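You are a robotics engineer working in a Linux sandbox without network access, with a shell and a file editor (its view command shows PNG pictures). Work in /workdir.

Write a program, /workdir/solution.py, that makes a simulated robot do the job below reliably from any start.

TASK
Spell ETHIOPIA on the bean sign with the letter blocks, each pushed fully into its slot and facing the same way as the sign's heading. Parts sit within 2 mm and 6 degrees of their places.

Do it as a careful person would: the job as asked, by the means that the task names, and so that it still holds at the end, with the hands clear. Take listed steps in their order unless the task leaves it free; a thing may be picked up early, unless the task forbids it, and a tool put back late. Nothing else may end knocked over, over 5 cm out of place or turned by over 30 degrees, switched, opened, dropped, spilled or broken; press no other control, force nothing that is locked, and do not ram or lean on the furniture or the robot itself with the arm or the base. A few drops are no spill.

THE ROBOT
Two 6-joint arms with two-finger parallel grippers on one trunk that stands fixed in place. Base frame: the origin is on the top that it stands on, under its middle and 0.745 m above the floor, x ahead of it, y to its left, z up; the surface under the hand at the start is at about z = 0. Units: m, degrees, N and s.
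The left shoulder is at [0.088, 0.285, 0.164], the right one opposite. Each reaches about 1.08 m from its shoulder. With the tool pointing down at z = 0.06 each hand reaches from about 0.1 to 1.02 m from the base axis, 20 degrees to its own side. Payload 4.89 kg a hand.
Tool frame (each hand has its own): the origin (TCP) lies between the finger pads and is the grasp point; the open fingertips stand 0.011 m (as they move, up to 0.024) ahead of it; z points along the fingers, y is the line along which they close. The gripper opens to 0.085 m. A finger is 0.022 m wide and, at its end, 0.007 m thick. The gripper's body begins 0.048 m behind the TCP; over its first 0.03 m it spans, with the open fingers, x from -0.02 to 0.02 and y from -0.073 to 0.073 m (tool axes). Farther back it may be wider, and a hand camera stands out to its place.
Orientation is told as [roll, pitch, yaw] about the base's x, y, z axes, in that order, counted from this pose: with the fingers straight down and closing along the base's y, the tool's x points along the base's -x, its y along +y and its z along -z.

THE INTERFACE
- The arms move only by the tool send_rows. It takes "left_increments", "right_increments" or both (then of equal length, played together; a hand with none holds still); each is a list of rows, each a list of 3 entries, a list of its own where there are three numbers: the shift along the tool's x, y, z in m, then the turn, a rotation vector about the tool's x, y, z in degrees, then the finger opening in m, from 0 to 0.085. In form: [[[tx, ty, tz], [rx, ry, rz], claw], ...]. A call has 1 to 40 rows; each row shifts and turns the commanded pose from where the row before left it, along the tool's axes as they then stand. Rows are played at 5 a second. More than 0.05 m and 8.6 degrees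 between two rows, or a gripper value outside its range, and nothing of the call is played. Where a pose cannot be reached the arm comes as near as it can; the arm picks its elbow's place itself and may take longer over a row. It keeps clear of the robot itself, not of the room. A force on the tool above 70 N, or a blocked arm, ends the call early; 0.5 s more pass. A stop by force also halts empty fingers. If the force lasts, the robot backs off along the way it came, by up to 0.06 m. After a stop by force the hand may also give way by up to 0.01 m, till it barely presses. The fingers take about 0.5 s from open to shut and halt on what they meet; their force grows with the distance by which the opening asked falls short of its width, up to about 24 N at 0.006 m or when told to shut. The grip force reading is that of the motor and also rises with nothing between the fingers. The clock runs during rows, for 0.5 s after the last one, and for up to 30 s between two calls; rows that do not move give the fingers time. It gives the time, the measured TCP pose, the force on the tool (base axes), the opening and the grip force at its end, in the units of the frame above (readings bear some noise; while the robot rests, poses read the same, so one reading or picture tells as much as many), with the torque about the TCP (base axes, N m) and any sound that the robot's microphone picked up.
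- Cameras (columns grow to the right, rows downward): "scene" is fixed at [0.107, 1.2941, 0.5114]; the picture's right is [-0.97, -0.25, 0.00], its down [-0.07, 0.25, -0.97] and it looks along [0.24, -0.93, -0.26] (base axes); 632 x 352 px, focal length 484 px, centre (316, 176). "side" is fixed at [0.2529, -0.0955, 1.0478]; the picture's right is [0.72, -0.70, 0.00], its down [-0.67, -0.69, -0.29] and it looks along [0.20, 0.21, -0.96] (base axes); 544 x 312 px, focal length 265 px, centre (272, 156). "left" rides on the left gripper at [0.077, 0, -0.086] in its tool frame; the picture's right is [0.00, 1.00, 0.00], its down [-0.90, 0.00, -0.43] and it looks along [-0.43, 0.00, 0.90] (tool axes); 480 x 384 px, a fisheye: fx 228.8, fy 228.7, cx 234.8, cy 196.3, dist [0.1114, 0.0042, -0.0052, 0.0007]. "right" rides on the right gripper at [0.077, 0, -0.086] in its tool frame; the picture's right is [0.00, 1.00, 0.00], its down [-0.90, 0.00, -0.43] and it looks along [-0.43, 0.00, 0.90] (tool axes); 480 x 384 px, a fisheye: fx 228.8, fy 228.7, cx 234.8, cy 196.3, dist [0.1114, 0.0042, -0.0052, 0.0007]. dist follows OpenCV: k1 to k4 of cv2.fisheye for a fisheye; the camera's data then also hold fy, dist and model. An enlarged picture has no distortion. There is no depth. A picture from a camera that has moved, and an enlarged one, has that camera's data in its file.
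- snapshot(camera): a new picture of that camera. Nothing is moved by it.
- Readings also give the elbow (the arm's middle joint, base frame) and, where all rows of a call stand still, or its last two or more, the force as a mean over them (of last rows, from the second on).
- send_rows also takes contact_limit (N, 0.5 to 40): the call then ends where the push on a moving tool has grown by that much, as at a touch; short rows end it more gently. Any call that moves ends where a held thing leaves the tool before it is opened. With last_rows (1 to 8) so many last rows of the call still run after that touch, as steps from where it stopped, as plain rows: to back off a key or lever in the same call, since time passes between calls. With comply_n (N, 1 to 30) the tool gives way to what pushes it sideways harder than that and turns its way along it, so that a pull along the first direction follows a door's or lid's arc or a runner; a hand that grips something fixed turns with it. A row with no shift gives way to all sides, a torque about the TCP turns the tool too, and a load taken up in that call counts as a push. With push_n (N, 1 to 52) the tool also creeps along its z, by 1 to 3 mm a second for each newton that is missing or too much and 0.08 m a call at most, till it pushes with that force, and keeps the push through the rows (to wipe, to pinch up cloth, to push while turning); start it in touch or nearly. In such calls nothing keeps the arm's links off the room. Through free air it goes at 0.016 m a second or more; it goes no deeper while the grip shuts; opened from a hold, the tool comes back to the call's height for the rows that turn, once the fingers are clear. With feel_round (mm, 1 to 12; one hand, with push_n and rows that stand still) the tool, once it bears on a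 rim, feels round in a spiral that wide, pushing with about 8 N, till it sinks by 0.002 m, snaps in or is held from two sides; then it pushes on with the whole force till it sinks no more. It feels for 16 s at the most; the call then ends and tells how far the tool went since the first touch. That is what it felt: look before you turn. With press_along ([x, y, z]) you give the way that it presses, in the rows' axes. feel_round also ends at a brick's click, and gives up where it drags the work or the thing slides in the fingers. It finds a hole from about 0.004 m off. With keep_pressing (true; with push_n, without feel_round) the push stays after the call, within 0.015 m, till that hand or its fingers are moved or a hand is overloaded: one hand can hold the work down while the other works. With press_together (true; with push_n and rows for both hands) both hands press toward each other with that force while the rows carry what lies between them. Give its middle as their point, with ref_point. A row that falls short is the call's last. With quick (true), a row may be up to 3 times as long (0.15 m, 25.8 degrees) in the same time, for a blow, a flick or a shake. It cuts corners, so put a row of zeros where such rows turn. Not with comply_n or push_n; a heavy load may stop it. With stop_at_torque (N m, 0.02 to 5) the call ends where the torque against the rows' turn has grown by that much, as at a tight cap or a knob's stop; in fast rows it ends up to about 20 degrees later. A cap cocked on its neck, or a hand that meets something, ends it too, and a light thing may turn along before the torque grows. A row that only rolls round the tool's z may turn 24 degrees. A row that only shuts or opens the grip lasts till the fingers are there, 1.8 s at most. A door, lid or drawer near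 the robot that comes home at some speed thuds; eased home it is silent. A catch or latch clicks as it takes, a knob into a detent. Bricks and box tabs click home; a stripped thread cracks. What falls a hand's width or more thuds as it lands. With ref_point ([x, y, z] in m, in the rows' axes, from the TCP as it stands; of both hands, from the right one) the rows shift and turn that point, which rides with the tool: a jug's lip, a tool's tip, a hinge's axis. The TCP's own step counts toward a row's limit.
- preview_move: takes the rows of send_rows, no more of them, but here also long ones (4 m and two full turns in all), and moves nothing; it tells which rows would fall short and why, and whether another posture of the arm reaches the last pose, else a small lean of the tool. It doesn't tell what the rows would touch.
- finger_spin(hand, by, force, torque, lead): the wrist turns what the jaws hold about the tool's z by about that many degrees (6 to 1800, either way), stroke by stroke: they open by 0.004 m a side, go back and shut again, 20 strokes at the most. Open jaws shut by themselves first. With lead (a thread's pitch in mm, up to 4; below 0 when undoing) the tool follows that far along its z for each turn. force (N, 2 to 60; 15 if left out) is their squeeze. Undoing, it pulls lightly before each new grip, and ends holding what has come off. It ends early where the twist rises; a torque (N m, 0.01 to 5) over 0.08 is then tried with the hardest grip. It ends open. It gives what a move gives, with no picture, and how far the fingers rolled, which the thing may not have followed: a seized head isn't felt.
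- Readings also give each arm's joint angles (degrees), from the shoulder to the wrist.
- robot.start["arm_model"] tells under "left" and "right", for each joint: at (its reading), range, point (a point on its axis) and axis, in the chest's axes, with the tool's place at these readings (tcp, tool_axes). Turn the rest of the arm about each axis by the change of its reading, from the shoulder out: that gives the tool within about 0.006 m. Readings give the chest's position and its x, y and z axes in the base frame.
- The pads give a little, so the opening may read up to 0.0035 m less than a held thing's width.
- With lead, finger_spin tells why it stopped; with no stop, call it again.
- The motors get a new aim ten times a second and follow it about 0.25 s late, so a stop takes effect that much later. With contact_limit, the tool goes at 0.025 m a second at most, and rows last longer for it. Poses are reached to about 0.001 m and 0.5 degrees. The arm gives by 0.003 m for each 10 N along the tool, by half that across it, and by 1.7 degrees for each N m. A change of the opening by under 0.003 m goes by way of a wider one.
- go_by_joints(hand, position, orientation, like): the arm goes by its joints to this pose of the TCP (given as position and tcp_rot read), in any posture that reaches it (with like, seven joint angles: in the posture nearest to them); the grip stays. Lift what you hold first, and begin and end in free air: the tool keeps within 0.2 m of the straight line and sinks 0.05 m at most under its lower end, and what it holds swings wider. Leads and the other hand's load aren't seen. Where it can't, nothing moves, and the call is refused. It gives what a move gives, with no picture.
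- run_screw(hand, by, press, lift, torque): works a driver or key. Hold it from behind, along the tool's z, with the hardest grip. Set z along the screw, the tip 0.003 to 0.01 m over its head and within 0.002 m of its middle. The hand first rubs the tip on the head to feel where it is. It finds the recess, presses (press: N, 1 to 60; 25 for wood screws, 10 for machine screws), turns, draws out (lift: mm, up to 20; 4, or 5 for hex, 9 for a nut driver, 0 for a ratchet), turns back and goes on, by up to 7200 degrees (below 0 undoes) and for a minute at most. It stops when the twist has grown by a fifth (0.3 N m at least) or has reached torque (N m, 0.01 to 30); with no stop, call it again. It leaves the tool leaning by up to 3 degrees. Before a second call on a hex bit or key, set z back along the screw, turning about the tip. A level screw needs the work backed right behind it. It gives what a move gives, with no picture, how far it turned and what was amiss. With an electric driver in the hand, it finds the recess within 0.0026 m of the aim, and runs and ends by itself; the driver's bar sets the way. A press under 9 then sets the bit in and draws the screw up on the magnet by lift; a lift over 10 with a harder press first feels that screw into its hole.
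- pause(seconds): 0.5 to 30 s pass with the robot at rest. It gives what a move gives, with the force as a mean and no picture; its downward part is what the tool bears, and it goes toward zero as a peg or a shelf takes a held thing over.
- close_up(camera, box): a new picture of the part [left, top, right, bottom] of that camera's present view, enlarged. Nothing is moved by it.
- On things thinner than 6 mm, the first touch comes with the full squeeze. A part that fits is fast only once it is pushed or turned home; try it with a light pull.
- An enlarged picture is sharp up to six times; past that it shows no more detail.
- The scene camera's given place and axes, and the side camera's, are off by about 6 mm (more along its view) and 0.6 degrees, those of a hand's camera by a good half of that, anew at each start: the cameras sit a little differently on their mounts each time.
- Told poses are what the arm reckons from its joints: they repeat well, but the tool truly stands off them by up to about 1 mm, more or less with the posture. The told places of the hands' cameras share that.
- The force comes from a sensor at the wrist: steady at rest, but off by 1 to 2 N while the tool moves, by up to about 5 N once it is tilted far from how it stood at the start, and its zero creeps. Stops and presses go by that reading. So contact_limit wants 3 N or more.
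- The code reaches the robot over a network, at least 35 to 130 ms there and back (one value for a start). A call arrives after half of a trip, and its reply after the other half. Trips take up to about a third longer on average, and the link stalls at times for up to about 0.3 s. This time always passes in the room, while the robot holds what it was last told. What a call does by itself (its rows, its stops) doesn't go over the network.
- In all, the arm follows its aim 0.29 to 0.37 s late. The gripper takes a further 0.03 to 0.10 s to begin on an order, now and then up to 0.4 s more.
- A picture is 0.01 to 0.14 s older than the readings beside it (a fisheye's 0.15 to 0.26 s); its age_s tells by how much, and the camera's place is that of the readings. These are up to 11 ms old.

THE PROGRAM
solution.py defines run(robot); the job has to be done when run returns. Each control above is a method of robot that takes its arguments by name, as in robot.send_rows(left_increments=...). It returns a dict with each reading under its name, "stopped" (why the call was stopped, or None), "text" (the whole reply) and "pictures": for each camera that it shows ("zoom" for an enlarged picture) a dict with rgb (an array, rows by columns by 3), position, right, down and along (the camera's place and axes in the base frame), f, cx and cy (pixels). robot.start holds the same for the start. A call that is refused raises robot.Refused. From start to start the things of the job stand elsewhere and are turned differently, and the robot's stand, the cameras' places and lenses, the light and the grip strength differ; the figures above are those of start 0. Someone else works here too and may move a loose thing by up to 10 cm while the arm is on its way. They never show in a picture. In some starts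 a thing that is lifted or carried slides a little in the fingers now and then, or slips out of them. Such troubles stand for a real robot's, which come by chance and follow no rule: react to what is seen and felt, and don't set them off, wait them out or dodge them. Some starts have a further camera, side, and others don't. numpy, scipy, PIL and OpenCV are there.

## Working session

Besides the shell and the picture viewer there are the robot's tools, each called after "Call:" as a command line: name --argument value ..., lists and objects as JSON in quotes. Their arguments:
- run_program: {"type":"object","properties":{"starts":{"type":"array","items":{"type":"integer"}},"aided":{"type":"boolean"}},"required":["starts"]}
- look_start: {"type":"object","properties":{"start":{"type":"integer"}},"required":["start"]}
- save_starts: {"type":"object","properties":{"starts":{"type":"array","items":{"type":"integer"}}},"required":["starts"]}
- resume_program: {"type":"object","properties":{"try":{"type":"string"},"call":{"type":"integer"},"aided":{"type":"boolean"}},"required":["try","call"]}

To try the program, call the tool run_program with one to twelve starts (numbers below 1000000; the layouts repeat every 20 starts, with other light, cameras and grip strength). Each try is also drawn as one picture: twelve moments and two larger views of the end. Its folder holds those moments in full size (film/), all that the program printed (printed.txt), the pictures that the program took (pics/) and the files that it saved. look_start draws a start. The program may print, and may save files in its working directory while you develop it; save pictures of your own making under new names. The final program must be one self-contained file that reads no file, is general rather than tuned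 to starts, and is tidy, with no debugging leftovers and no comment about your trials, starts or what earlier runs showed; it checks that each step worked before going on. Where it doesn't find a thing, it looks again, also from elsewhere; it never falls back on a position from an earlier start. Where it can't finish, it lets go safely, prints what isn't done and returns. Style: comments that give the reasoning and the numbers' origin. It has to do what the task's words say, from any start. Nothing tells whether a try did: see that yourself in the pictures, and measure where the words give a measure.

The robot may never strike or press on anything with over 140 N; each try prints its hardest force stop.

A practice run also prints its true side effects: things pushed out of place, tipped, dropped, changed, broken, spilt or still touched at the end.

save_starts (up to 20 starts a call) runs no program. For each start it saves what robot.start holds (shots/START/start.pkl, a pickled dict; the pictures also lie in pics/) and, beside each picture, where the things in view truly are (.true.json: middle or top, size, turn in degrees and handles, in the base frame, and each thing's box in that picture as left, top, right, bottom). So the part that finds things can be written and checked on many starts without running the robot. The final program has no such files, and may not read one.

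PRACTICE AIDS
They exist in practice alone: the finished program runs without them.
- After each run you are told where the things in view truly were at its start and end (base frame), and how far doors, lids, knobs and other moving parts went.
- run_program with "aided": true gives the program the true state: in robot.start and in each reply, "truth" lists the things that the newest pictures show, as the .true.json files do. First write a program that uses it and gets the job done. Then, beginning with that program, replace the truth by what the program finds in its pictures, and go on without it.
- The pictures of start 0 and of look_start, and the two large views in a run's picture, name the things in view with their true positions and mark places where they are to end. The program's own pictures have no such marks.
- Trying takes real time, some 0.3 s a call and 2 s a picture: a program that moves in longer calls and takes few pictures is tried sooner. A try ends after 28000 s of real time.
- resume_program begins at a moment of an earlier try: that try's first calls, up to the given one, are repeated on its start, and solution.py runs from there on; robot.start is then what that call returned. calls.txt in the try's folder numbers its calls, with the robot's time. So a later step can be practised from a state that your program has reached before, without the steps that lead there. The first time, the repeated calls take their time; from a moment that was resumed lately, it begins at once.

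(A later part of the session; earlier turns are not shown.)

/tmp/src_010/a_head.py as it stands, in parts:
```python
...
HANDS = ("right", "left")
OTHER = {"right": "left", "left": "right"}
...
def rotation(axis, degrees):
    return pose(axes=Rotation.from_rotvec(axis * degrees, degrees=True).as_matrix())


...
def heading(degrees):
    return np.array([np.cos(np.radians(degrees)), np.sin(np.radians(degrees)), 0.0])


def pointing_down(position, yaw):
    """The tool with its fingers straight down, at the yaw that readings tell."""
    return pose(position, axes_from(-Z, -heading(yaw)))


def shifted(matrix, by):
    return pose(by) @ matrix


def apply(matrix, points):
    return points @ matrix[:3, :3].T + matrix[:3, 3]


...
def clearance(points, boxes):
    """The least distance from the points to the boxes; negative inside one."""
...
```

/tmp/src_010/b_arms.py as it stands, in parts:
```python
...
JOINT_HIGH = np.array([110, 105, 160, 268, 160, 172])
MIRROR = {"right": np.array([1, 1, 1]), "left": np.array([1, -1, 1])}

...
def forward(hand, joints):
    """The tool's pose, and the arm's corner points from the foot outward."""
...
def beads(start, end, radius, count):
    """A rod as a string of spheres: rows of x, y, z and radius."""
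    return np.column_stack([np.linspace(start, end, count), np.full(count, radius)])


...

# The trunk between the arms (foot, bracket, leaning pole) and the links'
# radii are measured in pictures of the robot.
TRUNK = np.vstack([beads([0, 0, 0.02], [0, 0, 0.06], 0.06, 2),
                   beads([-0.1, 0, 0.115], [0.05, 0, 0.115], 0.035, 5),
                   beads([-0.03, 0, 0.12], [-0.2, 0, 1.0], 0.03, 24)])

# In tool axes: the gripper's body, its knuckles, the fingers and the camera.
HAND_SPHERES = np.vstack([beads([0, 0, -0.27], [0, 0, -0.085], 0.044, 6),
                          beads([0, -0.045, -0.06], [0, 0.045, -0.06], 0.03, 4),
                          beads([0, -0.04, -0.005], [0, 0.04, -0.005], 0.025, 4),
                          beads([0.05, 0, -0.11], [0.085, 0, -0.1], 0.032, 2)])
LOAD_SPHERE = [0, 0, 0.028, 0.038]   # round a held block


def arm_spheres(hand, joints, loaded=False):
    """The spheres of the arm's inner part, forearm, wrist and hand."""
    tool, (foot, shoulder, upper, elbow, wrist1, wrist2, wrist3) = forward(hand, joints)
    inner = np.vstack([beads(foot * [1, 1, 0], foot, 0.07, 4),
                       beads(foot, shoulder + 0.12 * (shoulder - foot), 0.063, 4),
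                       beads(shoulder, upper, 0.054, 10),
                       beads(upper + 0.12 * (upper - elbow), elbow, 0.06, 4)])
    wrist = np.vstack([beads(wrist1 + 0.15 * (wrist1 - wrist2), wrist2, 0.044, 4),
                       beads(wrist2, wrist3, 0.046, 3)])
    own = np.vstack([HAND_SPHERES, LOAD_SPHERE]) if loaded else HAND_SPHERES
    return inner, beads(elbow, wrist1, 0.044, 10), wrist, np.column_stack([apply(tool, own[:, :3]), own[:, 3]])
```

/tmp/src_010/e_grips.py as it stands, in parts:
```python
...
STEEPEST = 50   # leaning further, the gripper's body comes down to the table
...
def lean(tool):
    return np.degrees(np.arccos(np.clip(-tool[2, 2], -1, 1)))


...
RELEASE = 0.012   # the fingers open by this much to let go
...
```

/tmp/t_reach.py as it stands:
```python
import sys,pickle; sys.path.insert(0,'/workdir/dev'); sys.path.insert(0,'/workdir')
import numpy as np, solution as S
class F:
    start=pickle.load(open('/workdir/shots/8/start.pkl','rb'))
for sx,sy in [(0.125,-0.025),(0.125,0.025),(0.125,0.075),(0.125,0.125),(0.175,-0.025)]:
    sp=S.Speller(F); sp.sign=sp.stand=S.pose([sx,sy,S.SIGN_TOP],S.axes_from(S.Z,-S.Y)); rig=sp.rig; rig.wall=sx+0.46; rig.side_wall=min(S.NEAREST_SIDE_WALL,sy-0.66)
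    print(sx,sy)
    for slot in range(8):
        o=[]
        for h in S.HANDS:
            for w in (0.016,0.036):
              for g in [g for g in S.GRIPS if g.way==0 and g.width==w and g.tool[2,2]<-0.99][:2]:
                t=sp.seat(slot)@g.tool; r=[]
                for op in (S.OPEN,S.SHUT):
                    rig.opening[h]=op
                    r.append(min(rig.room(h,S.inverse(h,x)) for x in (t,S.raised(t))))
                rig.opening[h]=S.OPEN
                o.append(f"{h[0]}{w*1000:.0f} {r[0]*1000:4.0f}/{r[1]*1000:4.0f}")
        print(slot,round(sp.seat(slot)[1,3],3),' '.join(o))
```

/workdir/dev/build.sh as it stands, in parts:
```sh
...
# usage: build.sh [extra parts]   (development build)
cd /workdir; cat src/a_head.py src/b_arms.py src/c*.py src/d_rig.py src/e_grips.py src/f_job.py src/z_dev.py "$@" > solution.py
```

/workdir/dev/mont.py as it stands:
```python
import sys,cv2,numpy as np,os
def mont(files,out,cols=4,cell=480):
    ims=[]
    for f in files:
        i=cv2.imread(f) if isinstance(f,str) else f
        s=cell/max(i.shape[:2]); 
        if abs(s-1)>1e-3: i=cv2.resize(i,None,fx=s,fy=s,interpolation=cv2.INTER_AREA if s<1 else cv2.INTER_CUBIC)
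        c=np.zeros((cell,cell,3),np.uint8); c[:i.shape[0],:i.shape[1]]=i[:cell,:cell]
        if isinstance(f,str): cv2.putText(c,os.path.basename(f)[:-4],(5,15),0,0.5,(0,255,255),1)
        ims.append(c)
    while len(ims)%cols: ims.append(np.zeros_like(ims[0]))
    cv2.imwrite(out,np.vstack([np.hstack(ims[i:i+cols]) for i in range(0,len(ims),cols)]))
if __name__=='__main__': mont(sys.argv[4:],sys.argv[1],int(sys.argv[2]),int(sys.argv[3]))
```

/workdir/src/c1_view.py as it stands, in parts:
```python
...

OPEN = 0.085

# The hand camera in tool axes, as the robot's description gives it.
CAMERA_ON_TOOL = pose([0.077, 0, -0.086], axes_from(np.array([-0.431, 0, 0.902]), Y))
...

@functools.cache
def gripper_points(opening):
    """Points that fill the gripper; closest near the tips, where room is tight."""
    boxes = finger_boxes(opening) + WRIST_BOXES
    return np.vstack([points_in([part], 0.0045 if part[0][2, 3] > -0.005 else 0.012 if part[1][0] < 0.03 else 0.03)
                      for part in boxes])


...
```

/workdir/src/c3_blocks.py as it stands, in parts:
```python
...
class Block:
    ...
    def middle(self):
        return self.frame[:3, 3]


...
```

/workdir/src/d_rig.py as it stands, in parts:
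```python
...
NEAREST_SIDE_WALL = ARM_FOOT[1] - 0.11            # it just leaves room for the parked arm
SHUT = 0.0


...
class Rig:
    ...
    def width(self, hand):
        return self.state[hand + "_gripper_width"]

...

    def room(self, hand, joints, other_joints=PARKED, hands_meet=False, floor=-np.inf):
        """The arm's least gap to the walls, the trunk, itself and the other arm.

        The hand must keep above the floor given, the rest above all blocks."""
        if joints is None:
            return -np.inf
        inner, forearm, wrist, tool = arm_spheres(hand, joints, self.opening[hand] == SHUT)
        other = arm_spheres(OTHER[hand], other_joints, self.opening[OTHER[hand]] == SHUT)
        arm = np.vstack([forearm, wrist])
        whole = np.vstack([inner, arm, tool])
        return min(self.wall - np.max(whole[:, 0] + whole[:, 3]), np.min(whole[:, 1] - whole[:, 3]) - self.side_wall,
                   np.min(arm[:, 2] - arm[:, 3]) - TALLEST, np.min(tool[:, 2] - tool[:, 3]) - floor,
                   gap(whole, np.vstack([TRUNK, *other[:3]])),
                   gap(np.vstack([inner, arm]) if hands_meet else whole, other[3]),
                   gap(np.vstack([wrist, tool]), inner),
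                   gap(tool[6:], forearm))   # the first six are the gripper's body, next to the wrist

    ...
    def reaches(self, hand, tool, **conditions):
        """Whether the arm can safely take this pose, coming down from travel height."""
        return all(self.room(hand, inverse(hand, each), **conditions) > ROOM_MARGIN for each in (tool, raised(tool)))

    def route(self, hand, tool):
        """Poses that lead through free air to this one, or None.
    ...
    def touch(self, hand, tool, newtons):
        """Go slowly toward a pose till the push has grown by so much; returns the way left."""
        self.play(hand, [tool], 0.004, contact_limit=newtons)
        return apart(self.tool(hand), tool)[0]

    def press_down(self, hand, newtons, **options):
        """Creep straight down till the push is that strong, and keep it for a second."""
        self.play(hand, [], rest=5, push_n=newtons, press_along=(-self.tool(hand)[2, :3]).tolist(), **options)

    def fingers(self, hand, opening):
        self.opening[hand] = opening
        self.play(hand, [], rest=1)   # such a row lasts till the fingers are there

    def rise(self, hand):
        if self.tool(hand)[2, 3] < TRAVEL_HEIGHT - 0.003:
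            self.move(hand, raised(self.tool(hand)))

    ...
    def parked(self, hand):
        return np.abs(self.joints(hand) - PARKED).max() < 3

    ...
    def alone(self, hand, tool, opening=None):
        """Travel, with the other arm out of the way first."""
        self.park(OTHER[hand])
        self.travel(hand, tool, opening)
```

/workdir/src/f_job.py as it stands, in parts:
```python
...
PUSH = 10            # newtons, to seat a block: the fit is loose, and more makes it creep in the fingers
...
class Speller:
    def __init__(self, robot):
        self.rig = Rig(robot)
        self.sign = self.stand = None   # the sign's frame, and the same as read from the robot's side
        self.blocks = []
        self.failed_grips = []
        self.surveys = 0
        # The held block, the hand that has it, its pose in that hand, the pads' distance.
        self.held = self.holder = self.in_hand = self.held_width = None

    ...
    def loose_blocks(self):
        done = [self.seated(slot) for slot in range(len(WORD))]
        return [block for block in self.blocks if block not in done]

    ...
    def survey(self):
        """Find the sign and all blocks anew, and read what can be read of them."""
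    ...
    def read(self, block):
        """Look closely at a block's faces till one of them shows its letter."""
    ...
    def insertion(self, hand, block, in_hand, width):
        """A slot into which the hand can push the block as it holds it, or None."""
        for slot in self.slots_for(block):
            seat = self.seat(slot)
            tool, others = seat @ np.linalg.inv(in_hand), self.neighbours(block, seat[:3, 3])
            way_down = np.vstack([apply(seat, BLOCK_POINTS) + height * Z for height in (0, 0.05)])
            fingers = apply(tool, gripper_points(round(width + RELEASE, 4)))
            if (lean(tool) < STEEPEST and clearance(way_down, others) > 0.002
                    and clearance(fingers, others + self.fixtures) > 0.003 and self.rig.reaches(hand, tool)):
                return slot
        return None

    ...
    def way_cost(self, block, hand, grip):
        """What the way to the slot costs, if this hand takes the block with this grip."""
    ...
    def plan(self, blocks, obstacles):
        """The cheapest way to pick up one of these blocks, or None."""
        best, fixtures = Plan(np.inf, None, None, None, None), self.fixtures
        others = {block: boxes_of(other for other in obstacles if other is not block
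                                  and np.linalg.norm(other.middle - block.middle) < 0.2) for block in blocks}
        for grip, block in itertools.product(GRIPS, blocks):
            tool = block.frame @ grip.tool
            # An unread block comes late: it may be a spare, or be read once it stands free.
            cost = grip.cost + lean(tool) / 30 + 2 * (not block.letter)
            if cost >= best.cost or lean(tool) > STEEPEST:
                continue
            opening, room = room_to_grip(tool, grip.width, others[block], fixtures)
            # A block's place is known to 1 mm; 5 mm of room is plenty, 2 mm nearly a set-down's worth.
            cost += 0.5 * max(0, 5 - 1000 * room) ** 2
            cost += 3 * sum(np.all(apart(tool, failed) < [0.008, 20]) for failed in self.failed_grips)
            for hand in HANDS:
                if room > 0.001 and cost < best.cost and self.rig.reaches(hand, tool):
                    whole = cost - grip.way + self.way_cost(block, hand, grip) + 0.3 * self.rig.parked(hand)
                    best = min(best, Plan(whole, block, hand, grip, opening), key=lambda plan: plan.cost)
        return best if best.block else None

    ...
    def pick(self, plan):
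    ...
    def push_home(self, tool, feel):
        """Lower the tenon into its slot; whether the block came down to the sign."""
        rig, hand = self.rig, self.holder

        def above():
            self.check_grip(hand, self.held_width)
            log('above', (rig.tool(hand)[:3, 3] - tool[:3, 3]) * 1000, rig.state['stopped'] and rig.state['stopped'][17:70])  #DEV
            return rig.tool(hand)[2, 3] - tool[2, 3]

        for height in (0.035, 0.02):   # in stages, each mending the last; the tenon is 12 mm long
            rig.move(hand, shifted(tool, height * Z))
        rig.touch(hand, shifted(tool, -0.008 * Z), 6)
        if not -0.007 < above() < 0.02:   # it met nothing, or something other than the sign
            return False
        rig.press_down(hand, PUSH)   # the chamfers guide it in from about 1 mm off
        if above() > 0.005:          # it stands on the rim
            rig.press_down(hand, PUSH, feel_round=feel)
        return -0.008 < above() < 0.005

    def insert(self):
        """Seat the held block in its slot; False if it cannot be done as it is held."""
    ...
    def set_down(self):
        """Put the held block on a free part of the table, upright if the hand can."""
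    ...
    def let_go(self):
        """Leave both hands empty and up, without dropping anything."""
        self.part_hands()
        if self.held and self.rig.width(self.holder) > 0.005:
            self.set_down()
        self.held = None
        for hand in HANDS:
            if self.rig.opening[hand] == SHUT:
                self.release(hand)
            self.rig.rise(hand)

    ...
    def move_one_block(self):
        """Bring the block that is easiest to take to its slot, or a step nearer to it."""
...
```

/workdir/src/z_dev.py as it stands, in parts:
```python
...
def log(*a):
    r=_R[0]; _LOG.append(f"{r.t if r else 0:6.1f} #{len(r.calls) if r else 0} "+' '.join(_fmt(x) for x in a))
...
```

View /tmp/m.png

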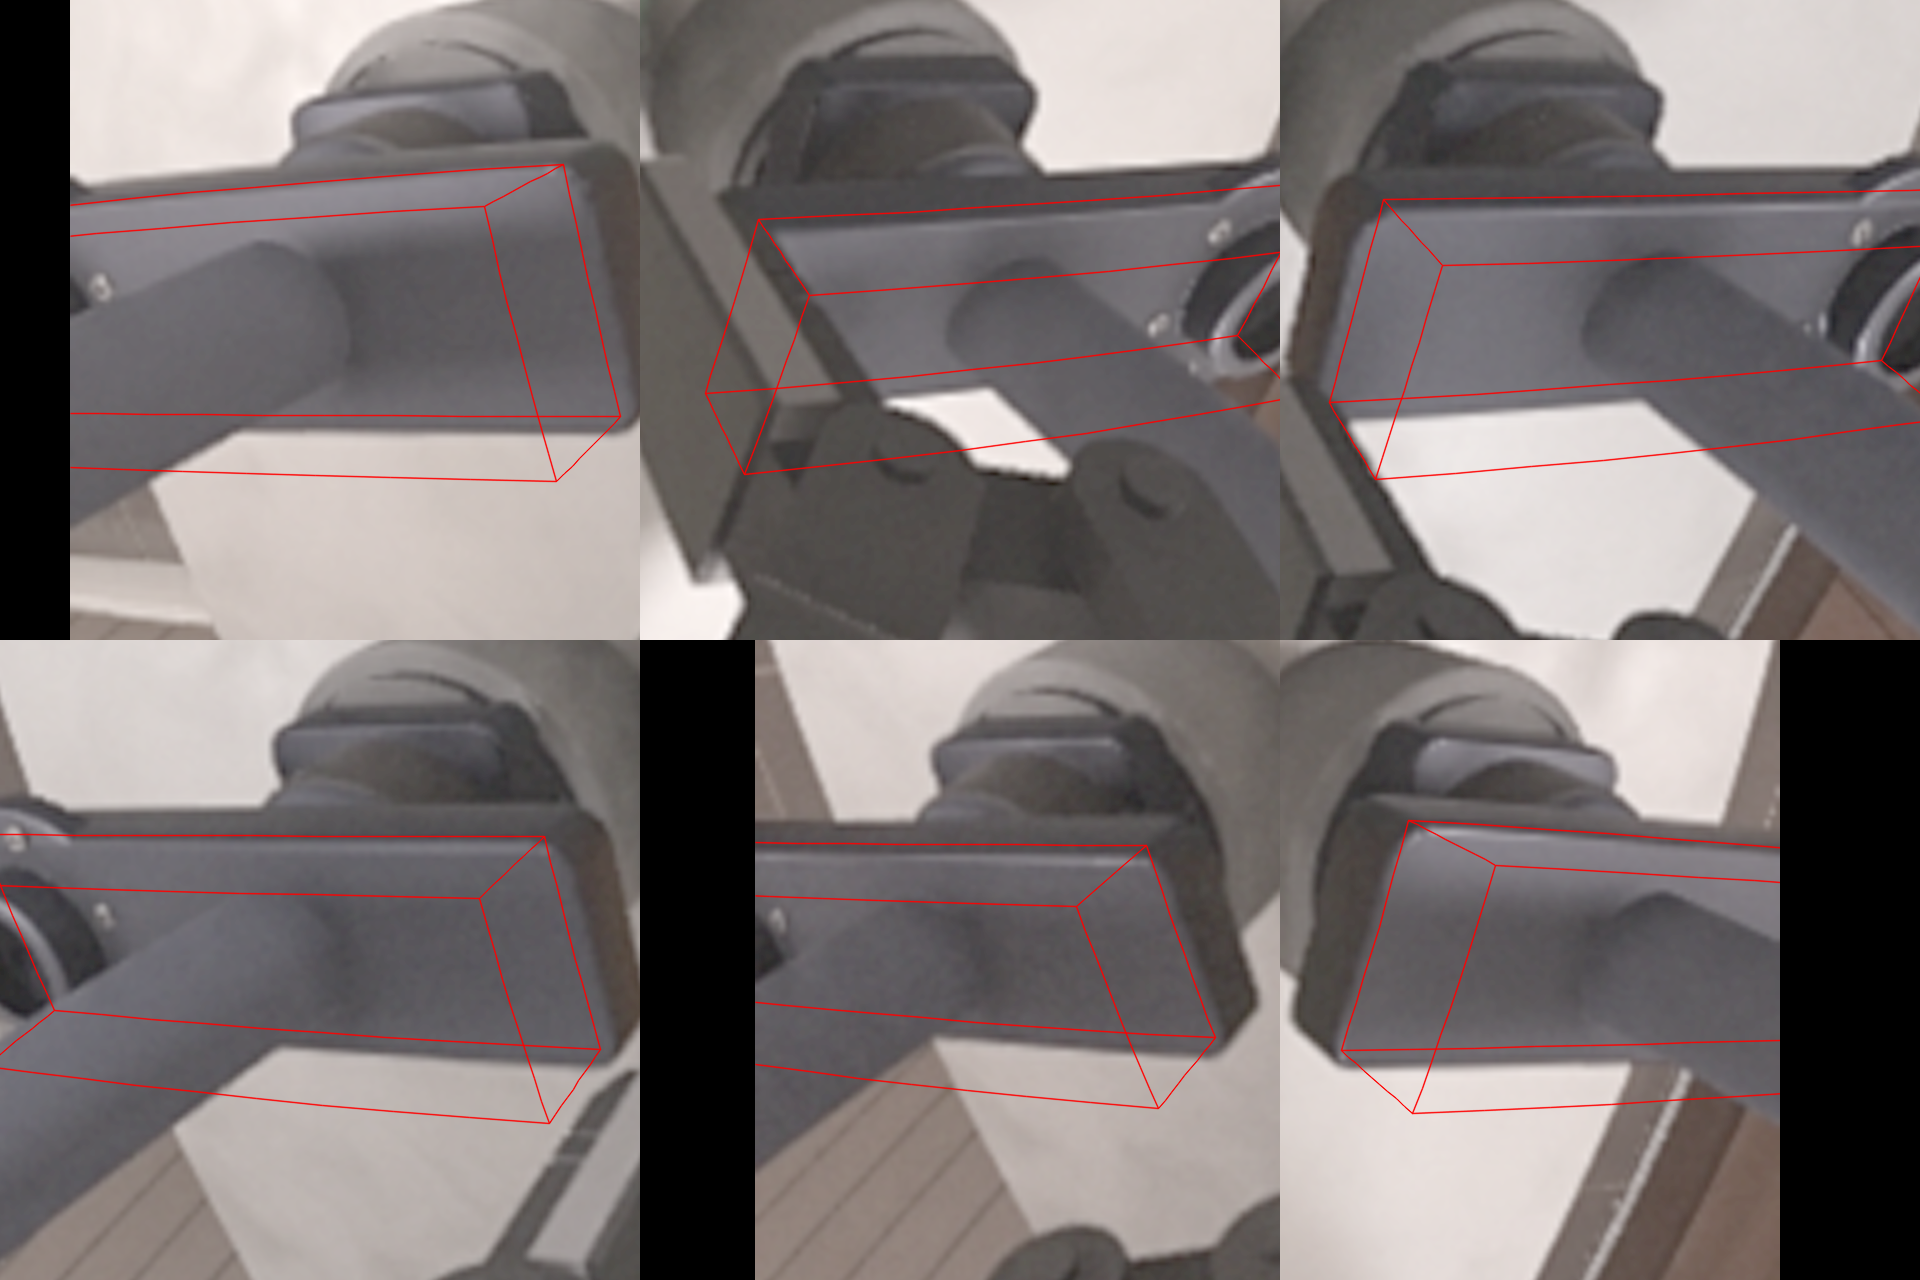

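```bash
cd /workdir && head -12 runs/011_start16/dev.txt | cut -c1-170; cat dev/t_calls.py; python dev/t_calls.py runs/011_start16 40 58 1 | cut -c1-260;  python dev/kept.py runs/011_start16 47 48 57
```

```text
  57.9 #34 SIGN [-1.72 1.28 0.00] 0.0244 {'right': 24, 'left': 24}
  74.9 #39 PLAN I left 0.00 0 0.0160 0.0300 0.00
  84.3 #42 again I 0.63 [0.0007 1.18] 0.63 [0.0007 1.21]
  97.4 #48 held [0.86 0.36 0.77] 0.86 [0.0055 13.98]
  97.4 #49 slot [0.50 0.0442]
 103.3 #53 above [0.38 0.90 4.94] (left hand): the force on the tool changed by as much
 105.1 #54 above [0.58 0.90 4.54] None
 105.1 #54 above [0.58 0.90 4.54] None
 108.2 #57 again I 0.47 [0.0021 2.82] 0.46 [0.0019 3.23]
 108.2 #57 PLAN T left 0.00 0 0.0160 0.0300 0.00
 115.7 #60 again T 0.57 [0.0005 0.97] 0.57 [0.0005 1.19]
 128.7 #66 held [0.66 0.62 0.71] 0.69 [0.00 0.00]
import sys,pickle,numpy as np
sys.path.insert(0,'/workdir'); import solution as S
d,a,b=sys.argv[1],int(sys.argv[2]),int(sys.argv[3])
c=pickle.load(open(d+'/calls.pkl','rb'))
for i in range(a-1,min(b,len(c))):
    n,k,r=c[i]
    if n!='send_rows': print(i+1,n,k.get('camera')); continue
    h='left' if 'left_increments' in k else 'right'
    q=np.delete(r[h+'_joint angles'],2)
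    print(i+1,h[0],len(k[h+'_increments']),{x:y for x,y in k.items() if x in('contact_limit','push_n','feel_round')} or '',r[h+'_position'],r[h+'_tcp_rot'],'w',r[h+'_gripper_width'],'q',q.round().astype(int),'F',r[h+'_ft_force'],(r['stopped'] or '')[8:60])
    if len(sys.argv)>4: print('     corners',S.forward(h,q)[1][3:].round(3).tolist(),'elbow',r[h+'_elbow'])
40 l 3  [0.5216, 0.374, 0.1949] [-0.3, 0.3, -120.1] w 0.0852 q [ -11   -2  115  113   90 -131] F [-0.9, 0.4, -0.7] 
     corners [[0.045, 0.41, 0.589], [0.4, 0.478, 0.437], [0.424, 0.353, 0.437], [0.522, 0.372, 0.438]] elbow [0.045, 0.4101, 0.589]
41 l 35  [0.4065, 0.2227, 0.1258] [0.1, 0.4, 133.1] w 0.0299 q [ 10  -7 131 124  90 143] F [-0.4, -0.5, -0.5] 
     corners [[0.008, 0.422, 0.586], [0.329, 0.366, 0.367], [0.307, 0.241, 0.367], [0.406, 0.224, 0.368]] elbow [0.0079, 0.4219, 0.5859]
42 close_up left
43 l 2  [0.4069, 0.2227, 0.1016] [-0.2, 0.0, 132.1] w 0.0299 q [ 10  -4 133 129  90 142] F [-0.9, 0.3, -0.4] 
     corners [[0.029, 0.418, 0.588], [0.33, 0.365, 0.343], [0.308, 0.24, 0.343], [0.407, 0.222, 0.344]] elbow [0.029, 0.4182, 0.5882]
44 l 7 {'contact_limit': 5} [0.4072, 0.2225, 0.0763] [0.3, -0.3, 131.6] w 0.0299 q [ 10  -1 134 133  90 142] F [0.0, 0.0, -0.2] 
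     corners [[0.052, 0.414, 0.589], [0.332, 0.365, 0.319], [0.31, 0.24, 0.319], [0.409, 0.222, 0.318]] elbow [0.052, 0.414, 0.589]
45 l 1  [0.4072, 0.2225, 0.0764] [0.3, -0.2, 131.6] w 0.016 q [ 10  -1 134 133  90 142] F [0.1, 0.2, -0.2] 
     corners [[0.052, 0.414, 0.589], [0.332, 0.365, 0.319], [0.31, 0.24, 0.319], [0.409, 0.222, 0.318]] elbow [0.052, 0.414, 0.589]
46 l 5  [0.407, 0.2225, 0.1945] [0.3, -0.3, 131.6] w 0.016 q [ 10 -12 123 111  90 142] F [-0.9, 0.2, -1.0] 
     corners [[-0.028, 0.428, 0.58], [0.332, 0.365, 0.437], [0.31, 0.24, 0.437], [0.409, 0.222, 0.437]] elbow [-0.0268, 0.428, 0.5801]
47 l 30  [0.2702, 0.1466, 0.194] [0.1, 0.1, -89.4] w 0.016 q [ 30 -21 130 108  90 -60] F [-0.3, 0.1, -0.9] 
     corners [[-0.078, 0.49, 0.56], [0.246, 0.306, 0.436], [0.183, 0.196, 0.436], [0.269, 0.146, 0.436]] elbow [-0.077, 0.49, 0.5601]
48 close_up left
49 close_up left
50 l 3  [0.2243, 0.1598, 0.1951] [0.1, -14.4, -90.2] w 0.016 q [ 20 -38 140 106  76 -70] F [-0.4, 0.7, -1.7] 
     corners [[-0.19, 0.501, 0.498], [0.173, 0.373, 0.421], [0.13, 0.253, 0.421], [0.224, 0.22, 0.43]] elbow [-0.1901, 0.501, 0.498]
51 l 3  [0.2249, 0.1594, 0.1469] [0.1, -14.3, -90.2] w 0.016 q [ 20 -35 146 116  76 -70] F [-0.7, 0.7, -0.9] 
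     corners [[-0.172, 0.495, 0.512], [0.173, 0.372, 0.373], [0.131, 0.253, 0.373], [0.224, 0.219, 0.382]] elbow [-0.1719, 0.4951, 0.5121]
52 l 2  [0.2256, 0.1583, 0.1311] [0.0, -13.9, -89.7] w 0.016 q [ 20 -33 148 120  77 -69] F [-0.4, 0.2, -1.2] 
     corners [[-0.159, 0.493, 0.521], [0.175, 0.37, 0.358], [0.132, 0.251, 0.358], [0.225, 0.216, 0.366]] elbow [-0.159, 0.4932, 0.521]
53 l 7 {'contact_limit': 6} [0.2255, 0.1601, 0.1162] [0.0, -14.1, -90.1] w 0.016 q [ 20 -32 150 123  77 -70] F [-0.2, 1.3, -0.9] in row 6 (left hand): the force on the tool changed 
     corners [[-0.153, 0.488, 0.526], [0.174, 0.372, 0.343], [0.132, 0.252, 0.343], [0.226, 0.219, 0.351]] elbow [-0.1531, 0.4881, 0.5259]
54 l 5 {'push_n': 10} [0.2257, 0.1601, 0.1158] [0.1, -13.9, -90.1] w 0.016 q [ 20 -32 150 123  77 -70] F [-1.1, 7.4, 9.0] 
     corners [[-0.151, 0.488, 0.526], [0.174, 0.372, 0.342], [0.132, 0.252, 0.342], [0.225, 0.218, 0.351]] elbow [-0.1508, 0.488, 0.526]
55 l 1  [0.2256, 0.1602, 0.1158] [0.1, -13.9, -90.1] w 0.0281 q [ 20 -32 150 123  77 -70] F [-0.8, 0.5, -1.7] 
     corners [[-0.151, 0.488, 0.526], [0.174, 0.372, 0.342], [0.132, 0.252, 0.342], [0.225, 0.218, 0.351]] elbow [-0.1508, 0.488, 0.526]
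56 l 4  [0.2252, 0.1599, 0.1912] [-0.2, -14.1, -90.0] w 0.0281 q [ 20 -38 140 107  77 -70] F [-0.3, 0.7, -1.3] 
     corners [[-0.187, 0.5, 0.501], [0.174, 0.372, 0.418], [0.132, 0.252, 0.418], [0.226, 0.219, 0.426]] elbow [-0.187, 0.4999, 0.501]
57 close_up left
58 l 2  [0.2252, 0.1601, 0.1952] [-0.2, -14.1, -90.0] w 0.0281 q [ 20 -38 139 106  77 -70] F [-0.5, 0.4, -1.7] 
     corners [[-0.187, 0.501, 0.5], [0.175, 0.372, 0.422], [0.132, 0.252, 0.422], [0.226, 0.219, 0.43]] elbow [-0.1869, 0.5011, 0.4998]
```

```bash
cd /workdir && cat > dev/ed.py <<'EOF'
def sub(f,a,b):
    f='/workdir/src/'+f if '/' not in f else f
    s=open(f).read(); assert s.count(a)==1,(f,s.count(a),a); open(f,'w').write(s.replace(a,b))
def between(f,a,b,new):
    f='/workdir/src/'+f if '/' not in f else f
    s=open(f).read(); i=s.index(a); j=s.index(b,i) if b else len(s); open(f,'w').write(s[:i]+new+s[j:])
EOF
python - <<'EOF'
import sys; sys.path.insert(0,'dev')
from ed import *
between('b_arms.py','# The trunk between the arms',None,'''# The trunk between the arms (foot, bracket, leaning pole) and the links'
# radii are measured in pictures of the robot.
TRUNK = np.vstack([beads([0, 0, 0], [0, 0, 0.04], 0.06, 2),
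                   beads([-0.1, -0.012, 0.09], [0.054, -0.012, 0.09], 0.02, 9),
                   beads([-0.1, 0.012, 0.09], [0.054, 0.012, 0.09], 0.02, 9),
                   beads([-0.02, 0, 0.12], [-0.2, 0, 1.0], 0.03, 24)])


def hand_spheres(opening):
    """In tool axes: the gripper's body, its knuckles, the camera and the fingers.

    Shut fingers hold a block, which any grip keeps inside of one more sphere."""
    spheres = [beads([0, 0, -0.27], [0, 0, -0.085], 0.044, 6), beads([0, -0.045, -0.06], [0, 0.045, -0.06], 0.03, 4),
               beads([0.05, 0, -0.11], [0.085, 0, -0.1], 0.032, 2)]
    aside = 0.03 if opening == SHUT else opening / 2
    spheres.append(beads([0, -aside, -0.005], [0, aside, -0.005], 0.025, 4))
    return np.vstack(spheres + [[0, 0, 0.028, 0.038]] * (opening == SHUT))


def arm_spheres(hand, joints, opening=OPEN):
    """The spheres of the arm's inner part, forearm, wrist and hand."""
    tool, (foot, shoulder, upper, elbow, wrist1, wrist2, wrist3) = forward(hand, joints)
    inner = np.vstack([beads(foot * [1, 1, 0], foot, 0.07, 4),
                       beads(foot, shoulder + 0.12 * (shoulder - foot), 0.063, 4),
                       beads(shoulder, upper, 0.054, 10),
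                       beads(upper + 0.12 * (upper - elbow), elbow, 0.06, 4)])
    wrist = np.vstack([beads(wrist1 + 0.15 * (wrist1 - wrist2), wrist2, 0.044, 4),
                       beads(wrist2, wrist3, 0.046, 3)])
    own = hand_spheres(opening)
    return inner, beads(elbow, wrist1, 0.044, 10), wrist, np.column_stack([apply(tool, own[:, :3]), own[:, 3]])


''')
sub('b_arms.py','def hand_spheres(opening):','@functools.cache\ndef hand_spheres(opening):')
sub('b_arms.py','''MIRROR = {''','''OPEN, SHUT = 0.085, 0.0
MIRROR = {''')
sub('c1_view.py','OPEN = 0.085\n\n','')
sub('d_rig.py','SHUT = 0.0\n','')
sub('d_rig.py','''hands_meet=False, floor=-np.inf):
        """The arm's least gap to the walls, the trunk, itself and the other arm.

        The hand must keep above the floor given, the rest above all blocks."""
        if joints is None:
            return -np.inf
        inner, forearm, wrist, tool = arm_spheres(hand, joints, self.opening[hand] == SHUT)
        other = arm_spheres(OTHER[hand], other_joints, self.opening[OTHER[hand]] == SHUT)
''','''hands_meet=False, floor=-np.inf, opening=None):
        """The arm's least gap to the walls, the trunk, itself and the other arm.

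        The hand must keep above the floor given, the rest above all blocks.
        Empty fingers count as wide open, unless an opening is given."""
        if joints is None:
            return -np.inf
        widest = {each: OPEN * (self.opening[each] != SHUT) for each in HANDS}
        inner, forearm, wrist, tool = arm_spheres(hand, joints, opening or widest[hand])
        other = arm_spheres(OTHER[hand], other_joints, widest[OTHER[hand]])
''')
sub('f_job.py','''            fingers = apply(tool, gripper_points(round(width + RELEASE, 4)))
            if (lean(tool) < STEEPEST and clearance(way_down, others) > 0.002
                    and clearance(fingers, others + self.fixtures) > 0.003 and self.rig.reaches(hand, tool)):
''','''            if (lean(tool) < STEEPEST and clearance(way_down, others) > 0.002
                    and clearance(apply(tool, gripper_points(opening)), others + self.fixtures) > 0.003
                    and self.rig.reaches(hand, tool, opening=opening)):
''')
sub('f_job.py','''as it holds it, or None."""
''','''as it holds it, or None."""
        opening = round(width + RELEASE, 4)
''')
sub('f_job.py','self.rig.reaches(hand, tool):\n                    whole = cost - grip.way + self.way_cost(block, hand, grip) + 0.3 * self.rig.parked(hand)','self.rig.reaches(hand, tool, opening=opening):\n                    whole = cost - grip.way + self.way_cost(block, hand, grip) + 0.3 * self.rig.parked(hand)\n                    whole += 2 * self.in_vain[block.letter, hand, grip.width]')
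sub('f_job.py','''        self.failed_grips = []
''','''        self.failed_grips = []                 # tool poses at which the fingers found no block
        self.in_vain = collections.Counter()   # how often a letter, hand and width ended in a set-down
''')
sub('f_job.py','''            self.set_down()

    def read_back''','''            self.in_vain[plan.block.letter, plan.hand, plan.grip.width] += 1
            self.set_down()

    def read_back''')
sub('f_job.py','''        if above() > 0.005:          # it stands on the rim
            rig.press_down(hand, PUSH, feel_round=feel)
        return -0.008 < above() < 0.005''','''        if above() > 0.005:          # it stands on the rim
            rig.press_down(hand, PUSH, feel_round=feel)
        return -0.008 < above() < 0.0025   # too low, it has only been pushed up in the fingers''')
EOF
cat > src/z_drop.py <<'EOF'


def _run(robot):
    """Practice only: scatter blocks, to collect pictures of fallen ones."""
    _CAP[0]=99; _CAP[1]=1100
    sp=Speller(robot); rig=sp.rig; rnd=np.random.default_rng(int(abs(robot.start['left_position'][0])*1e4))
    sp.survey()
    for _ in range(3):
        try: sp.move_one_block()
        except Setback as e: log('setback',str(e)); sp.let_go()
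    for rounds in range(7):
        spots=[]
        for _ in range(3):
            try:
                wanted=[b for b in sp.loose_blocks() if np.linalg.norm(b.middle[2]-0.051)>0.002]
                for b in wanted: b.letter=b.letter or 'E'
                plan=sp.plan(wanted,sp.blocks)
                if plan is None: break
                sp.pick(plan); hand=plan.hand; sp.blocks.remove(plan.block)
                for _ in range(50):
                    behind=rnd.choice([0.0,0.03,0.045,0.105,0.12,0.145,0.155,0.185,0.19])+rnd.normal(0,0.005)
                    p=apply(sp.stand,np.array([rnd.uniform(-0.2,0.2),behind,0])); p[2]=0.195
                    t=shifted(rotation(heading(rnd.uniform(0,360)),rnd.uniform(0,30))@pointing_down(0*Z,rnd.uniform(-150,150)),p)
                    if rig.reaches(hand,t) and rig.route(hand,t): break
                rig.alone(hand,t)
                if rnd.random()<0.6: rig.touch(hand,shifted(t,-Z*rnd.uniform(0.06,0.11)),3)
                rig.fingers(hand,rig.width(hand)+0.02); sp.held=None; rig.rise(hand)
            except Setback as e:
                log('setback',str(e)); sp.held=None; sp.let_go()
        sp.let_go(); sp.survey()
EOF
dev/build.sh src/z_drop.py; python /tmp/t_reach.py | head -19
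```

```text
0.125 -0.025
0 0.126 r16   47/  47 r16   73/  73 r36   58/  64 r36   58/  64 l16   75/  76 l16   75/  76 l36   58/  67 l36   58/  67
1 0.082 r16   35/  40 r16   35/  40 r36   35/  40 r36   35/  40 l16   35/  40 l16   35/  40 l36   35/  40 l36   35/  40
2 0.04 r16    2/  10 r16    2/  10 r36   30/  19 r36   24/  19 l16    2/  10 l16    2/  10 l36   30/  19 l36   24/  19
3 -0.004 r16   -7/   3 r16   -7/   3 r36   30/  14 r36   15/  14 l16   -7/   3 l16   -7/   3 l36   30/  14 l36   15/  14
4 -0.046 r16    6/  14 r16    6/  14 r36   30/  22 r36   28/  22 l16    6/  14 l16    6/  14 l36   30/  22 l36   28/  22
5 -0.09 r16   41/  46 r16   41/  46 r36   37/  43 r36   37/  43 l16   41/  46 l16   41/  46 l36   37/  43 l36   37/  43
6 -0.132 r16   41/  41 r16   41/  41 r36   41/  41 r36   41/  41 l16   67/  67 l16   44/  44 l36   60/  60 l36   58/  58
7 -0.176 r16   23/  23 r16   23/  23 r36   23/  23 r36   23/  23 l16   30/  30 l16   30/  30 l36   37/  37 l36   18/  18
0.125 0.025
0 0.176 r16   30/  30 r16   30/  30 r36   37/  37 r36   18/  18 l16   69/  69 l16   89/  89 l36   91/  91 l36   68/  68
1 0.132 r16   44/  44 r16   67/  67 r36   60/  60 r36   58/  58 l16   81/  82 l16   81/  82 l36   63/  72 l36   63/  72
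2 0.09 r16   41/  46 r16   41/  46 r36   37/  43 r36   37/  43 l16   41/  46 l16   41/  46 l36   37/  43 l36   37/  43
3 0.046 r16    6/  14 r16    6/  14 r36   30/  22 r36   28/  22 l16    6/  14 l16    6/  14 l36   30/  22 l36   28/  22
4 0.004 r16   -7/   3 r16   -7/   3 r36   30/  14 r36   15/  14 l16   -7/   3 l16   -7/   3 l36   30/  14 l36   15/  14
5 -0.04 r16    2/  10 r16    2/  10 r36   30/  19 r36   24/  19 l16    2/  10 l16    2/  10 l36   30/  19 l36   24/  19
6 -0.082 r16   29/  29 r16   29/  29 r36   29/  29 r36   29/  29 l16   35/  40 l16   35/  40 l36   35/  40 l36   35/  40
7 -0.126 r16   -4/  -4 r16   -4/  -4 r36   -4/  -4 r36   -4/  -4 l16   73/  73 l16   47/  47 l36   58/  64 l36   58/  64
0.125 0.075
```

```bash
cd /workdir && sed -i 's/for op in (S.OPEN,S.SHUT):/for op in (w+0.012,None):/; s/rig.opening\[h\]=op/rig.opening[h]=S.SHUT/; s/r.append(min(rig.room(h,S.inverse(h,x)) for x in (t,S.raised(t))))/r.append(min(rig.room(h,S.inverse(h,x),opening=op) for x in (t,S.raised(t))[op is None:]))/' /tmp/t_reach.py; python /tmp/t_reach.py | head -9
```

```text
0.125 -0.025
0 0.126 r16   47/  80 r16   73/  89 r36   64/  83 r36   64/  83 l16   84/  88 l16   84/  96 l36   72/  96 l36   72/  95
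1 0.082 r16   49/  68 r16   49/  68 r36   43/  68 r36   43/  63 l16   49/  68 l16   49/  68 l36   43/  68 l36   43/  63
2 0.04 r16   23/  50 r16   23/  50 r36   30/  50 r36   24/  40 l16   23/  50 l16   23/  50 l36   30/  50 l36   24/  40
3 -0.004 r16   18/  47 r16   18/  47 r36   30/  47 r36   15/  32 l16   18/  47 l16   18/  47 l36   30/  47 l36   15/  32
4 -0.046 r16   26/  52 r16   26/  52 r36   30/  52 r36   28/  43 l16   26/  52 l16   26/  52 l36   30/  52 l36   28/  43
5 -0.09 r16   54/  72 r16   54/  72 r36   47/  72 r36   47/  68 l16   54/  72 l16   54/  72 l36   47/  72 l36   47/  68
6 -0.132 r16   41/  41 r16   41/  41 r36   41/  41 r36   41/  41 l16   67/  83 l16   44/  77 l36   60/  79 l36   58/  79
7 -0.176 r16   23/  23 r16   23/  23 r36   23/  23 r36   23/  23 l16   30/  49 l16   30/  49 l36   37/  53 l36   18/  53
```

Call:
run_program --starts '[8,16,3,6,9,14]' --aided true

```text
start 8: the program ran to its end; ended at 730 s after 404 calls; force stops 0; side effects: none; picture: runs/012_start8/film.png
truly, at the start (base frame, m): letter e block middle [0.298, 0.165, 0.041], turned 35.0 degrees; letter t block middle [0.191, -0.051, 0.041], turned -141.0 degrees; letter h block middle [0.208, 0.102, 0.041], turned -152.0 degrees; letter i block middle [0.217, -0.143, 0.041], turned -54.0 degrees; letter o block middle [0.347, 0.139, 0.029], turned 88.0 degrees; letter p block middle [0.171, 0.303, 0.008], turned -151.0 degrees; letter i block middle [0.341, -0.22, 0.029], turned -63.0 degrees; letter a block middle [0.209, 0.187, 0.041], turned -66.0 degrees; letter c block middle [0.255, -0.186, 0.045], turned -90.0 degrees; letter l block middle [0.255, -0.278, 0.045], turned -90.0 degrees; letter k block middle [0.255, 0.136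, 0.045], turned -90.0 degrees; letter n block middle [0.255, -0.002, 0.045], turned -90.0 degrees
truly, at the end (base frame, m): letter e block middle [0.207, -0.157, 0.02], turned -10.0 degrees; letter t block middle [0.326, -0.145, 0.015], turned -79.0 degrees; letter h block middle [0.125, 0.039, 0.074], turned -90.0 degrees; letter i block middle [0.125, -0.004, 0.074], turned -90.0 degrees; letter o block middle [0.308, 0.145, 0.02], turned 37.0 degrees; letter p block middle [0.017, -0.09, 0.008], turned 89.0 degrees; letter i block middle [0.27, 0.134, 0.051], turned 85.0 degrees; letter a block middle [0.125, -0.176, 0.074], turned -90.0 degrees; letter l block middle [0.255, -0.278, 0.045], turned -90.0 degrees; letter c block middle [0.255, -0.186, 0.045], turned -90.0 degrees; letter n block middle [0.255, -0.002, 0.045], turned -90.0 degrees; green parts board middle [0.185, -0.025, 0.014], turned -90.0 degrees; bean sign middle [0.125, -0.025, 0.035], turned -90.0 degrees
real 879 cpu 75

start 16: the program ran to its end; ended at 887 s after 449 calls; force stops 0; side effects: none; picture: runs/012_start16/film.png
truly, at the start (base frame, m): letter e block middle [0.343, 0.475, 0.008], turned 21.0 degrees; letter t block middle [0.444, 0.282, 0.029], turned 95.0 degrees; letter h block middle [0.433, 0.412, 0.029], turned -46.0 degrees; letter i block middle [0.407, 0.223, 0.041], turned 132.0 degrees; letter o block middle [0.469, -0.037, 0.018], turned 172.0 degrees; letter p block middle [0.279, 0.387, 0.041], turned 61.0 degrees; letter i block middle [0.291, -0.129, 0.041], turned 57.0 degrees; letter a block middle [0.444, 0.343, 0.029], turned 130.0 degrees; letter c block middle [0.355, -0.036, 0.045], turned -90.0 degrees;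 letter l block middle [0.355, -0.128, 0.045], turned -90.0 degrees; letter n block middle [0.355, 0.148, 0.045], turned -90.0 degrees; letter k block middle [0.355, 0.286, 0.045], turned -90.0 degrees; green parts board middle [0.285, 0.125, 0.014], turned -90.0 degrees; bean sign middle [0.225, 0.125, 0.035], turned -90.0 degrees
truly, at the end (base frame, m): letter e block middle [0.193, 0.116, 0.065], turned -144.0 degrees; letter t block middle [0.294, 0.157, 0.02], turned 108.0 degrees; letter h block middle [0.225, 0.189, 0.074], turned -90.0 degrees; letter i block middle [0.309, 0.215, 0.02], turned -144.0 degrees; letter o block middle [0.283, 0.012, 0.02], turned -6.0 degrees; letter p block middle [0.306, 0.102, 0.02], turned 2.0 degrees; letter i block middle [0.225, 0.146, 0.074], turned -90.0 degrees; letter a block middle [0.225, -0.026, 0.074], turned -90.0 degrees; letter k block middle [0.355, 0.286, 0.045], turned -90.0 degrees; letter n block middle [0.356, 0.149, 0.045], turned -90.0 degrees; green parts board middle [0.285, 0.125, 0.014], turned -90.0 degrees; bean sign middle [0.225, 0.125, 0.035], turned -90.0 degrees
real 1021 cpu 85

start 3: the program ran to its end; ended at 836 s after 440 calls; force stops 0; side effects: none; picture: runs/012_start3/film.png
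truly, at the start (base frame, m): letter e block middle [0.395, -0.175, 0.008], turned 84.0 degrees; letter t block middle [0.264, -0.139, 0.041], turned -109.0 degrees; letter h block middle [0.404, -0.036, 0.029], turned 91.0 degrees; letter i block middle [0.424, 0.249, 0.018], turned -62.0 degrees; letter o block middle [0.401, 0.054, 0.029], turned -158.0 degrees; letter p block middle [0.267, 0.357, 0.041], turned 16.0 degrees; letter i block middle [0.35, -0.094, 0.041], turned 33.0 degrees; letter a block middle [0.274, 0.193, 0.041], turned -98.0 degrees; letter l block middle [0.305, -0.178, 0.045], turned -90.0 degrees; letter c block middle [0.305, -0.086, 0.045], turned -90.0 degrees; letter n block middle [0.305, 0.098, 0.045], turned -90.0 degrees; letter k block middle [0.305, 0.236, 0.045], turned -90.0 degrees; green parts board middle [0.235, 0.075, 0.014], turned -90.0 degrees
truly, at the end (base frame, m): letter e block middle [0.217, -0.134, 0.02], turned -71.0 degrees; letter t block middle [0.297, -0.017, 0.036], turned 22.0 degrees; letter h block middle [0.253, -0.003, 0.02], turned -75.0 degrees; letter i block middle [0.25, 0.048, 0.02], turned 11.0 degrees; letter o block middle [0.175, 0.053, 0.074], turned -90.0 degrees; letter p block middle [0.27, -0.083, 0.03], turned 105.0 degrees; letter i block middle [0.175, 0.096, 0.074], turned -90.0 degrees; letter a block middle [0.175, -0.076, 0.074], turned -90.0 degrees; letter k block middle [0.306, 0.236, 0.045], turned -91.0 degrees; letter n block middle [0.305, 0.098, 0.045], turned -90.0 degrees; green parts board middle [0.235, 0.075, 0.014], turned -90.0 degrees; bean sign middle [0.175, 0.075, 0.035], turned -90.0 degrees
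real 993 cpu 89

start 6: the program ran to its end; ended at 744 s after 401 calls; force stops 0; side effects: none; picture: runs/012_start6/film.png
truly, at the start (base frame, m): letter e block middle [0.494, 0.175, 0.029], turned 145.0 degrees; letter t block middle [0.492, -0.239, 0.008], turned 90.0 degrees; letter h block middle [0.355, 0.105, 0.041], turned -34.0 degrees; letter i block middle [0.446, -0.001, 0.041], turned 83.0 degrees; letter o block middle [0.351, -0.191, 0.041], turned -171.0 degrees; letter p block middle [0.321, 0.25, 0.041], turned 91.0 degrees; letter i block middle [0.492, -0.18, 0.029], turned 124.0 degrees; letter a block middle [0.494, 0.261, 0.029], turned -12.0 degrees; letter k block middle [0.405, 0.186, 0.045], turned -90.0 degrees; letter n block middle [0.405, 0.048, 0.045], turned -90.0 degrees; letter l block middle [0.405, -0.228, 0.045], turned -90.0 degrees; letter c block middle [0.405, -0.136, 0.045], turned -90.0 degrees; green parts board middle [0.335, 0.025, 0.014], turned -90.0 degrees; bean sign middle [0.275, 0.025, 0.035], turned -90.0 degrees
truly, at the end (base frame, m): letter e block middle [0.493, -0.205, 0.015], turned 93.0 degrees; letter t block middle [0.492, -0.243, 0.008], turned 93.0 degrees; letter h block middle [0.275, 0.089, 0.074], turned -90.0 degrees; letter i block middle [0.489, 0.253, 0.008], turned 34.0 degrees; letter o block middle [0.275, 0.003, 0.074], turned -90.0 degrees; letter p block middle [0.275, -0.039, 0.074], turned -90.0 degrees; letter i block middle [0.37, -0.038, 0.029], turned 75.0 degrees; letter a block middle [0.317, -0.187, 0.02], turned 102.0 degrees; letter k block middle [0.405, 0.186, 0.045], turned -90.0 degrees; letter n block middle [0.405, 0.048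, 0.045], turned -90.0 degrees; green parts board middle [0.335, 0.025, 0.014], turned -90.0 degrees; bean sign middle [0.275, 0.025, 0.035], turned -90.0 degrees
real 868 cpu 76

start 9: the program ran to its end; ended at 734 s after 410 calls; force stops 0; side effects: none; picture: runs/012_start9/film.png
truly, at the start (base frame, m): letter e block middle [0.479, 0.188, 0.029], turned -16.0 degrees; letter t block middle [0.357, 0.366, 0.041], turned -137.0 degrees; letter h block middle [0.504, 0.386, 0.029], turned 124.0 degrees; letter i block middle [0.527, 0.115, 0.008], turned -117.0 degrees; letter o block middle [0.36, 0.055, 0.041], turned 142.0 degrees; letter p block middle [0.41, 0.435, 0.029], turned 66.0 degrees; letter i block middle [0.365, 0.209, 0.041], turned -35.0 degrees; letter a block middle [0.345, 0.273, 0.041], turned -11.0 degrees; letter c block middle [0.405, -0.036, 0.045], turned -90.0 degrees; letter n block middle [0.405, 0.148, 0.045], turned -90.0 degrees; letter l block middle [0.405, -0.128, 0.045], turned -90.0 degrees; green parts board middle [0.335, 0.125, 0.014], turned -90.0 degrees; letter k block middle [0.405, 0.286, 0.045], turned -90.0 degrees; bean sign middle [0.275, 0.125, 0.035], turned -90.0 degrees
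truly, at the end (base frame, m): letter e block middle [0.275, 0.275, 0.074], turned -90.0 degrees; letter t block middle [0.275, 0.232, 0.074], turned -90.0 degrees; letter h block middle [0.279, -0.023, 0.075], turned -160.0 degrees; letter i block middle [0.346, 0.252, 0.02], turned 84.0 degrees; letter o block middle [0.482, 0.017, 0.013], turned -96.0 degrees; letter p block middle [0.37, 0.203, 0.028], turned -92.0 degrees; letter i block middle [0.275, 0.147, 0.074], turned -90.0 degrees; letter a block middle [0.463, 0.204, 0.019], turned 73.0 degrees; letter l block middle [0.405, -0.128, 0.045], turned -90.0 degrees; letter c block middle [0.405, -0.036, 0.045], turned -90.0 degrees; letter n block middle [0.404, 0.148, 0.045], turned -89.0 degrees; green parts board middle [0.335, 0.125, 0.014], turned -90.0 degrees; bean sign middle [0.275, 0.125, 0.035], turned -90.0 degrees
real 874 cpu 76

start 14: the program ran to its end; ended at 790 s after 421 calls; force stops 0; side effects: none; picture: runs/012_start14/film.png
truly, at the start (base frame, m): letter e block middle [0.476, 0.215, 0.029], turned 146.0 degrees; letter t block middle [0.492, 0.094, 0.029], turned 133.0 degrees; letter h block middle [0.499, 0.361, 0.008], turned 103.0 degrees; letter i block middle [0.45, -0.044, 0.041], turned -30.0 degrees; letter o block middle [0.442, -0.252, 0.008], turned -7.0 degrees; letter p block middle [0.341, 0.301, 0.041], turned -39.0 degrees; letter i block middle [0.337, -0.195, 0.041], turned 12.0 degrees; letter a block middle [0.449, 0.28, 0.041], turned -19.0 degrees; letter c block middle [0.405, -0.086, 0.045], turned -90.0 degrees; letter l block middle [0.405, -0.178, 0.045], turned -90.0 degrees; letter n block middle [0.405, 0.098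, 0.045], turned -90.0 degrees; letter k block middle [0.405, 0.236, 0.045], turned -90.0 degrees; green parts board middle [0.335, 0.075, 0.014], turned -90.0 degrees; bean sign middle [0.275, 0.075, 0.035], turned -90.0 degrees
truly, at the end (base frame, m): letter e block middle [0.275, 0.225, 0.074], turned -90.0 degrees; letter t block middle [0.435, -0.044, 0.029], turned 0.0 degrees; letter h block middle [0.277, 0.101, 0.111], turned 177.0 degrees; letter i block middle [0.487, -0.007, 0.008], turned -27.0 degrees; letter o block middle [0.478, 0.217, 0.015], turned -17.0 degrees; letter p block middle [0.275, 0.01, 0.074], turned -90.0 degrees; letter i block middle [0.275, 0.096, 0.074], turned -90.0 degrees; letter a block middle [0.368, -0.068, 0.03], turned 77.0 degrees; letter l block middle [0.405, -0.178, 0.045], turned -90.0 degrees; letter c block middle [0.415, -0.086, 0.047], turned -90.0 degrees; letter n block middle [0.405, 0.098, 0.045], turned -90.0 degrees; green parts board middle [0.335, 0.075, 0.014], turned -90.0 degrees; bean sign middle [0.275, 0.075, 0.035], turned -90.0 degrees
real 927 cpu 90
```

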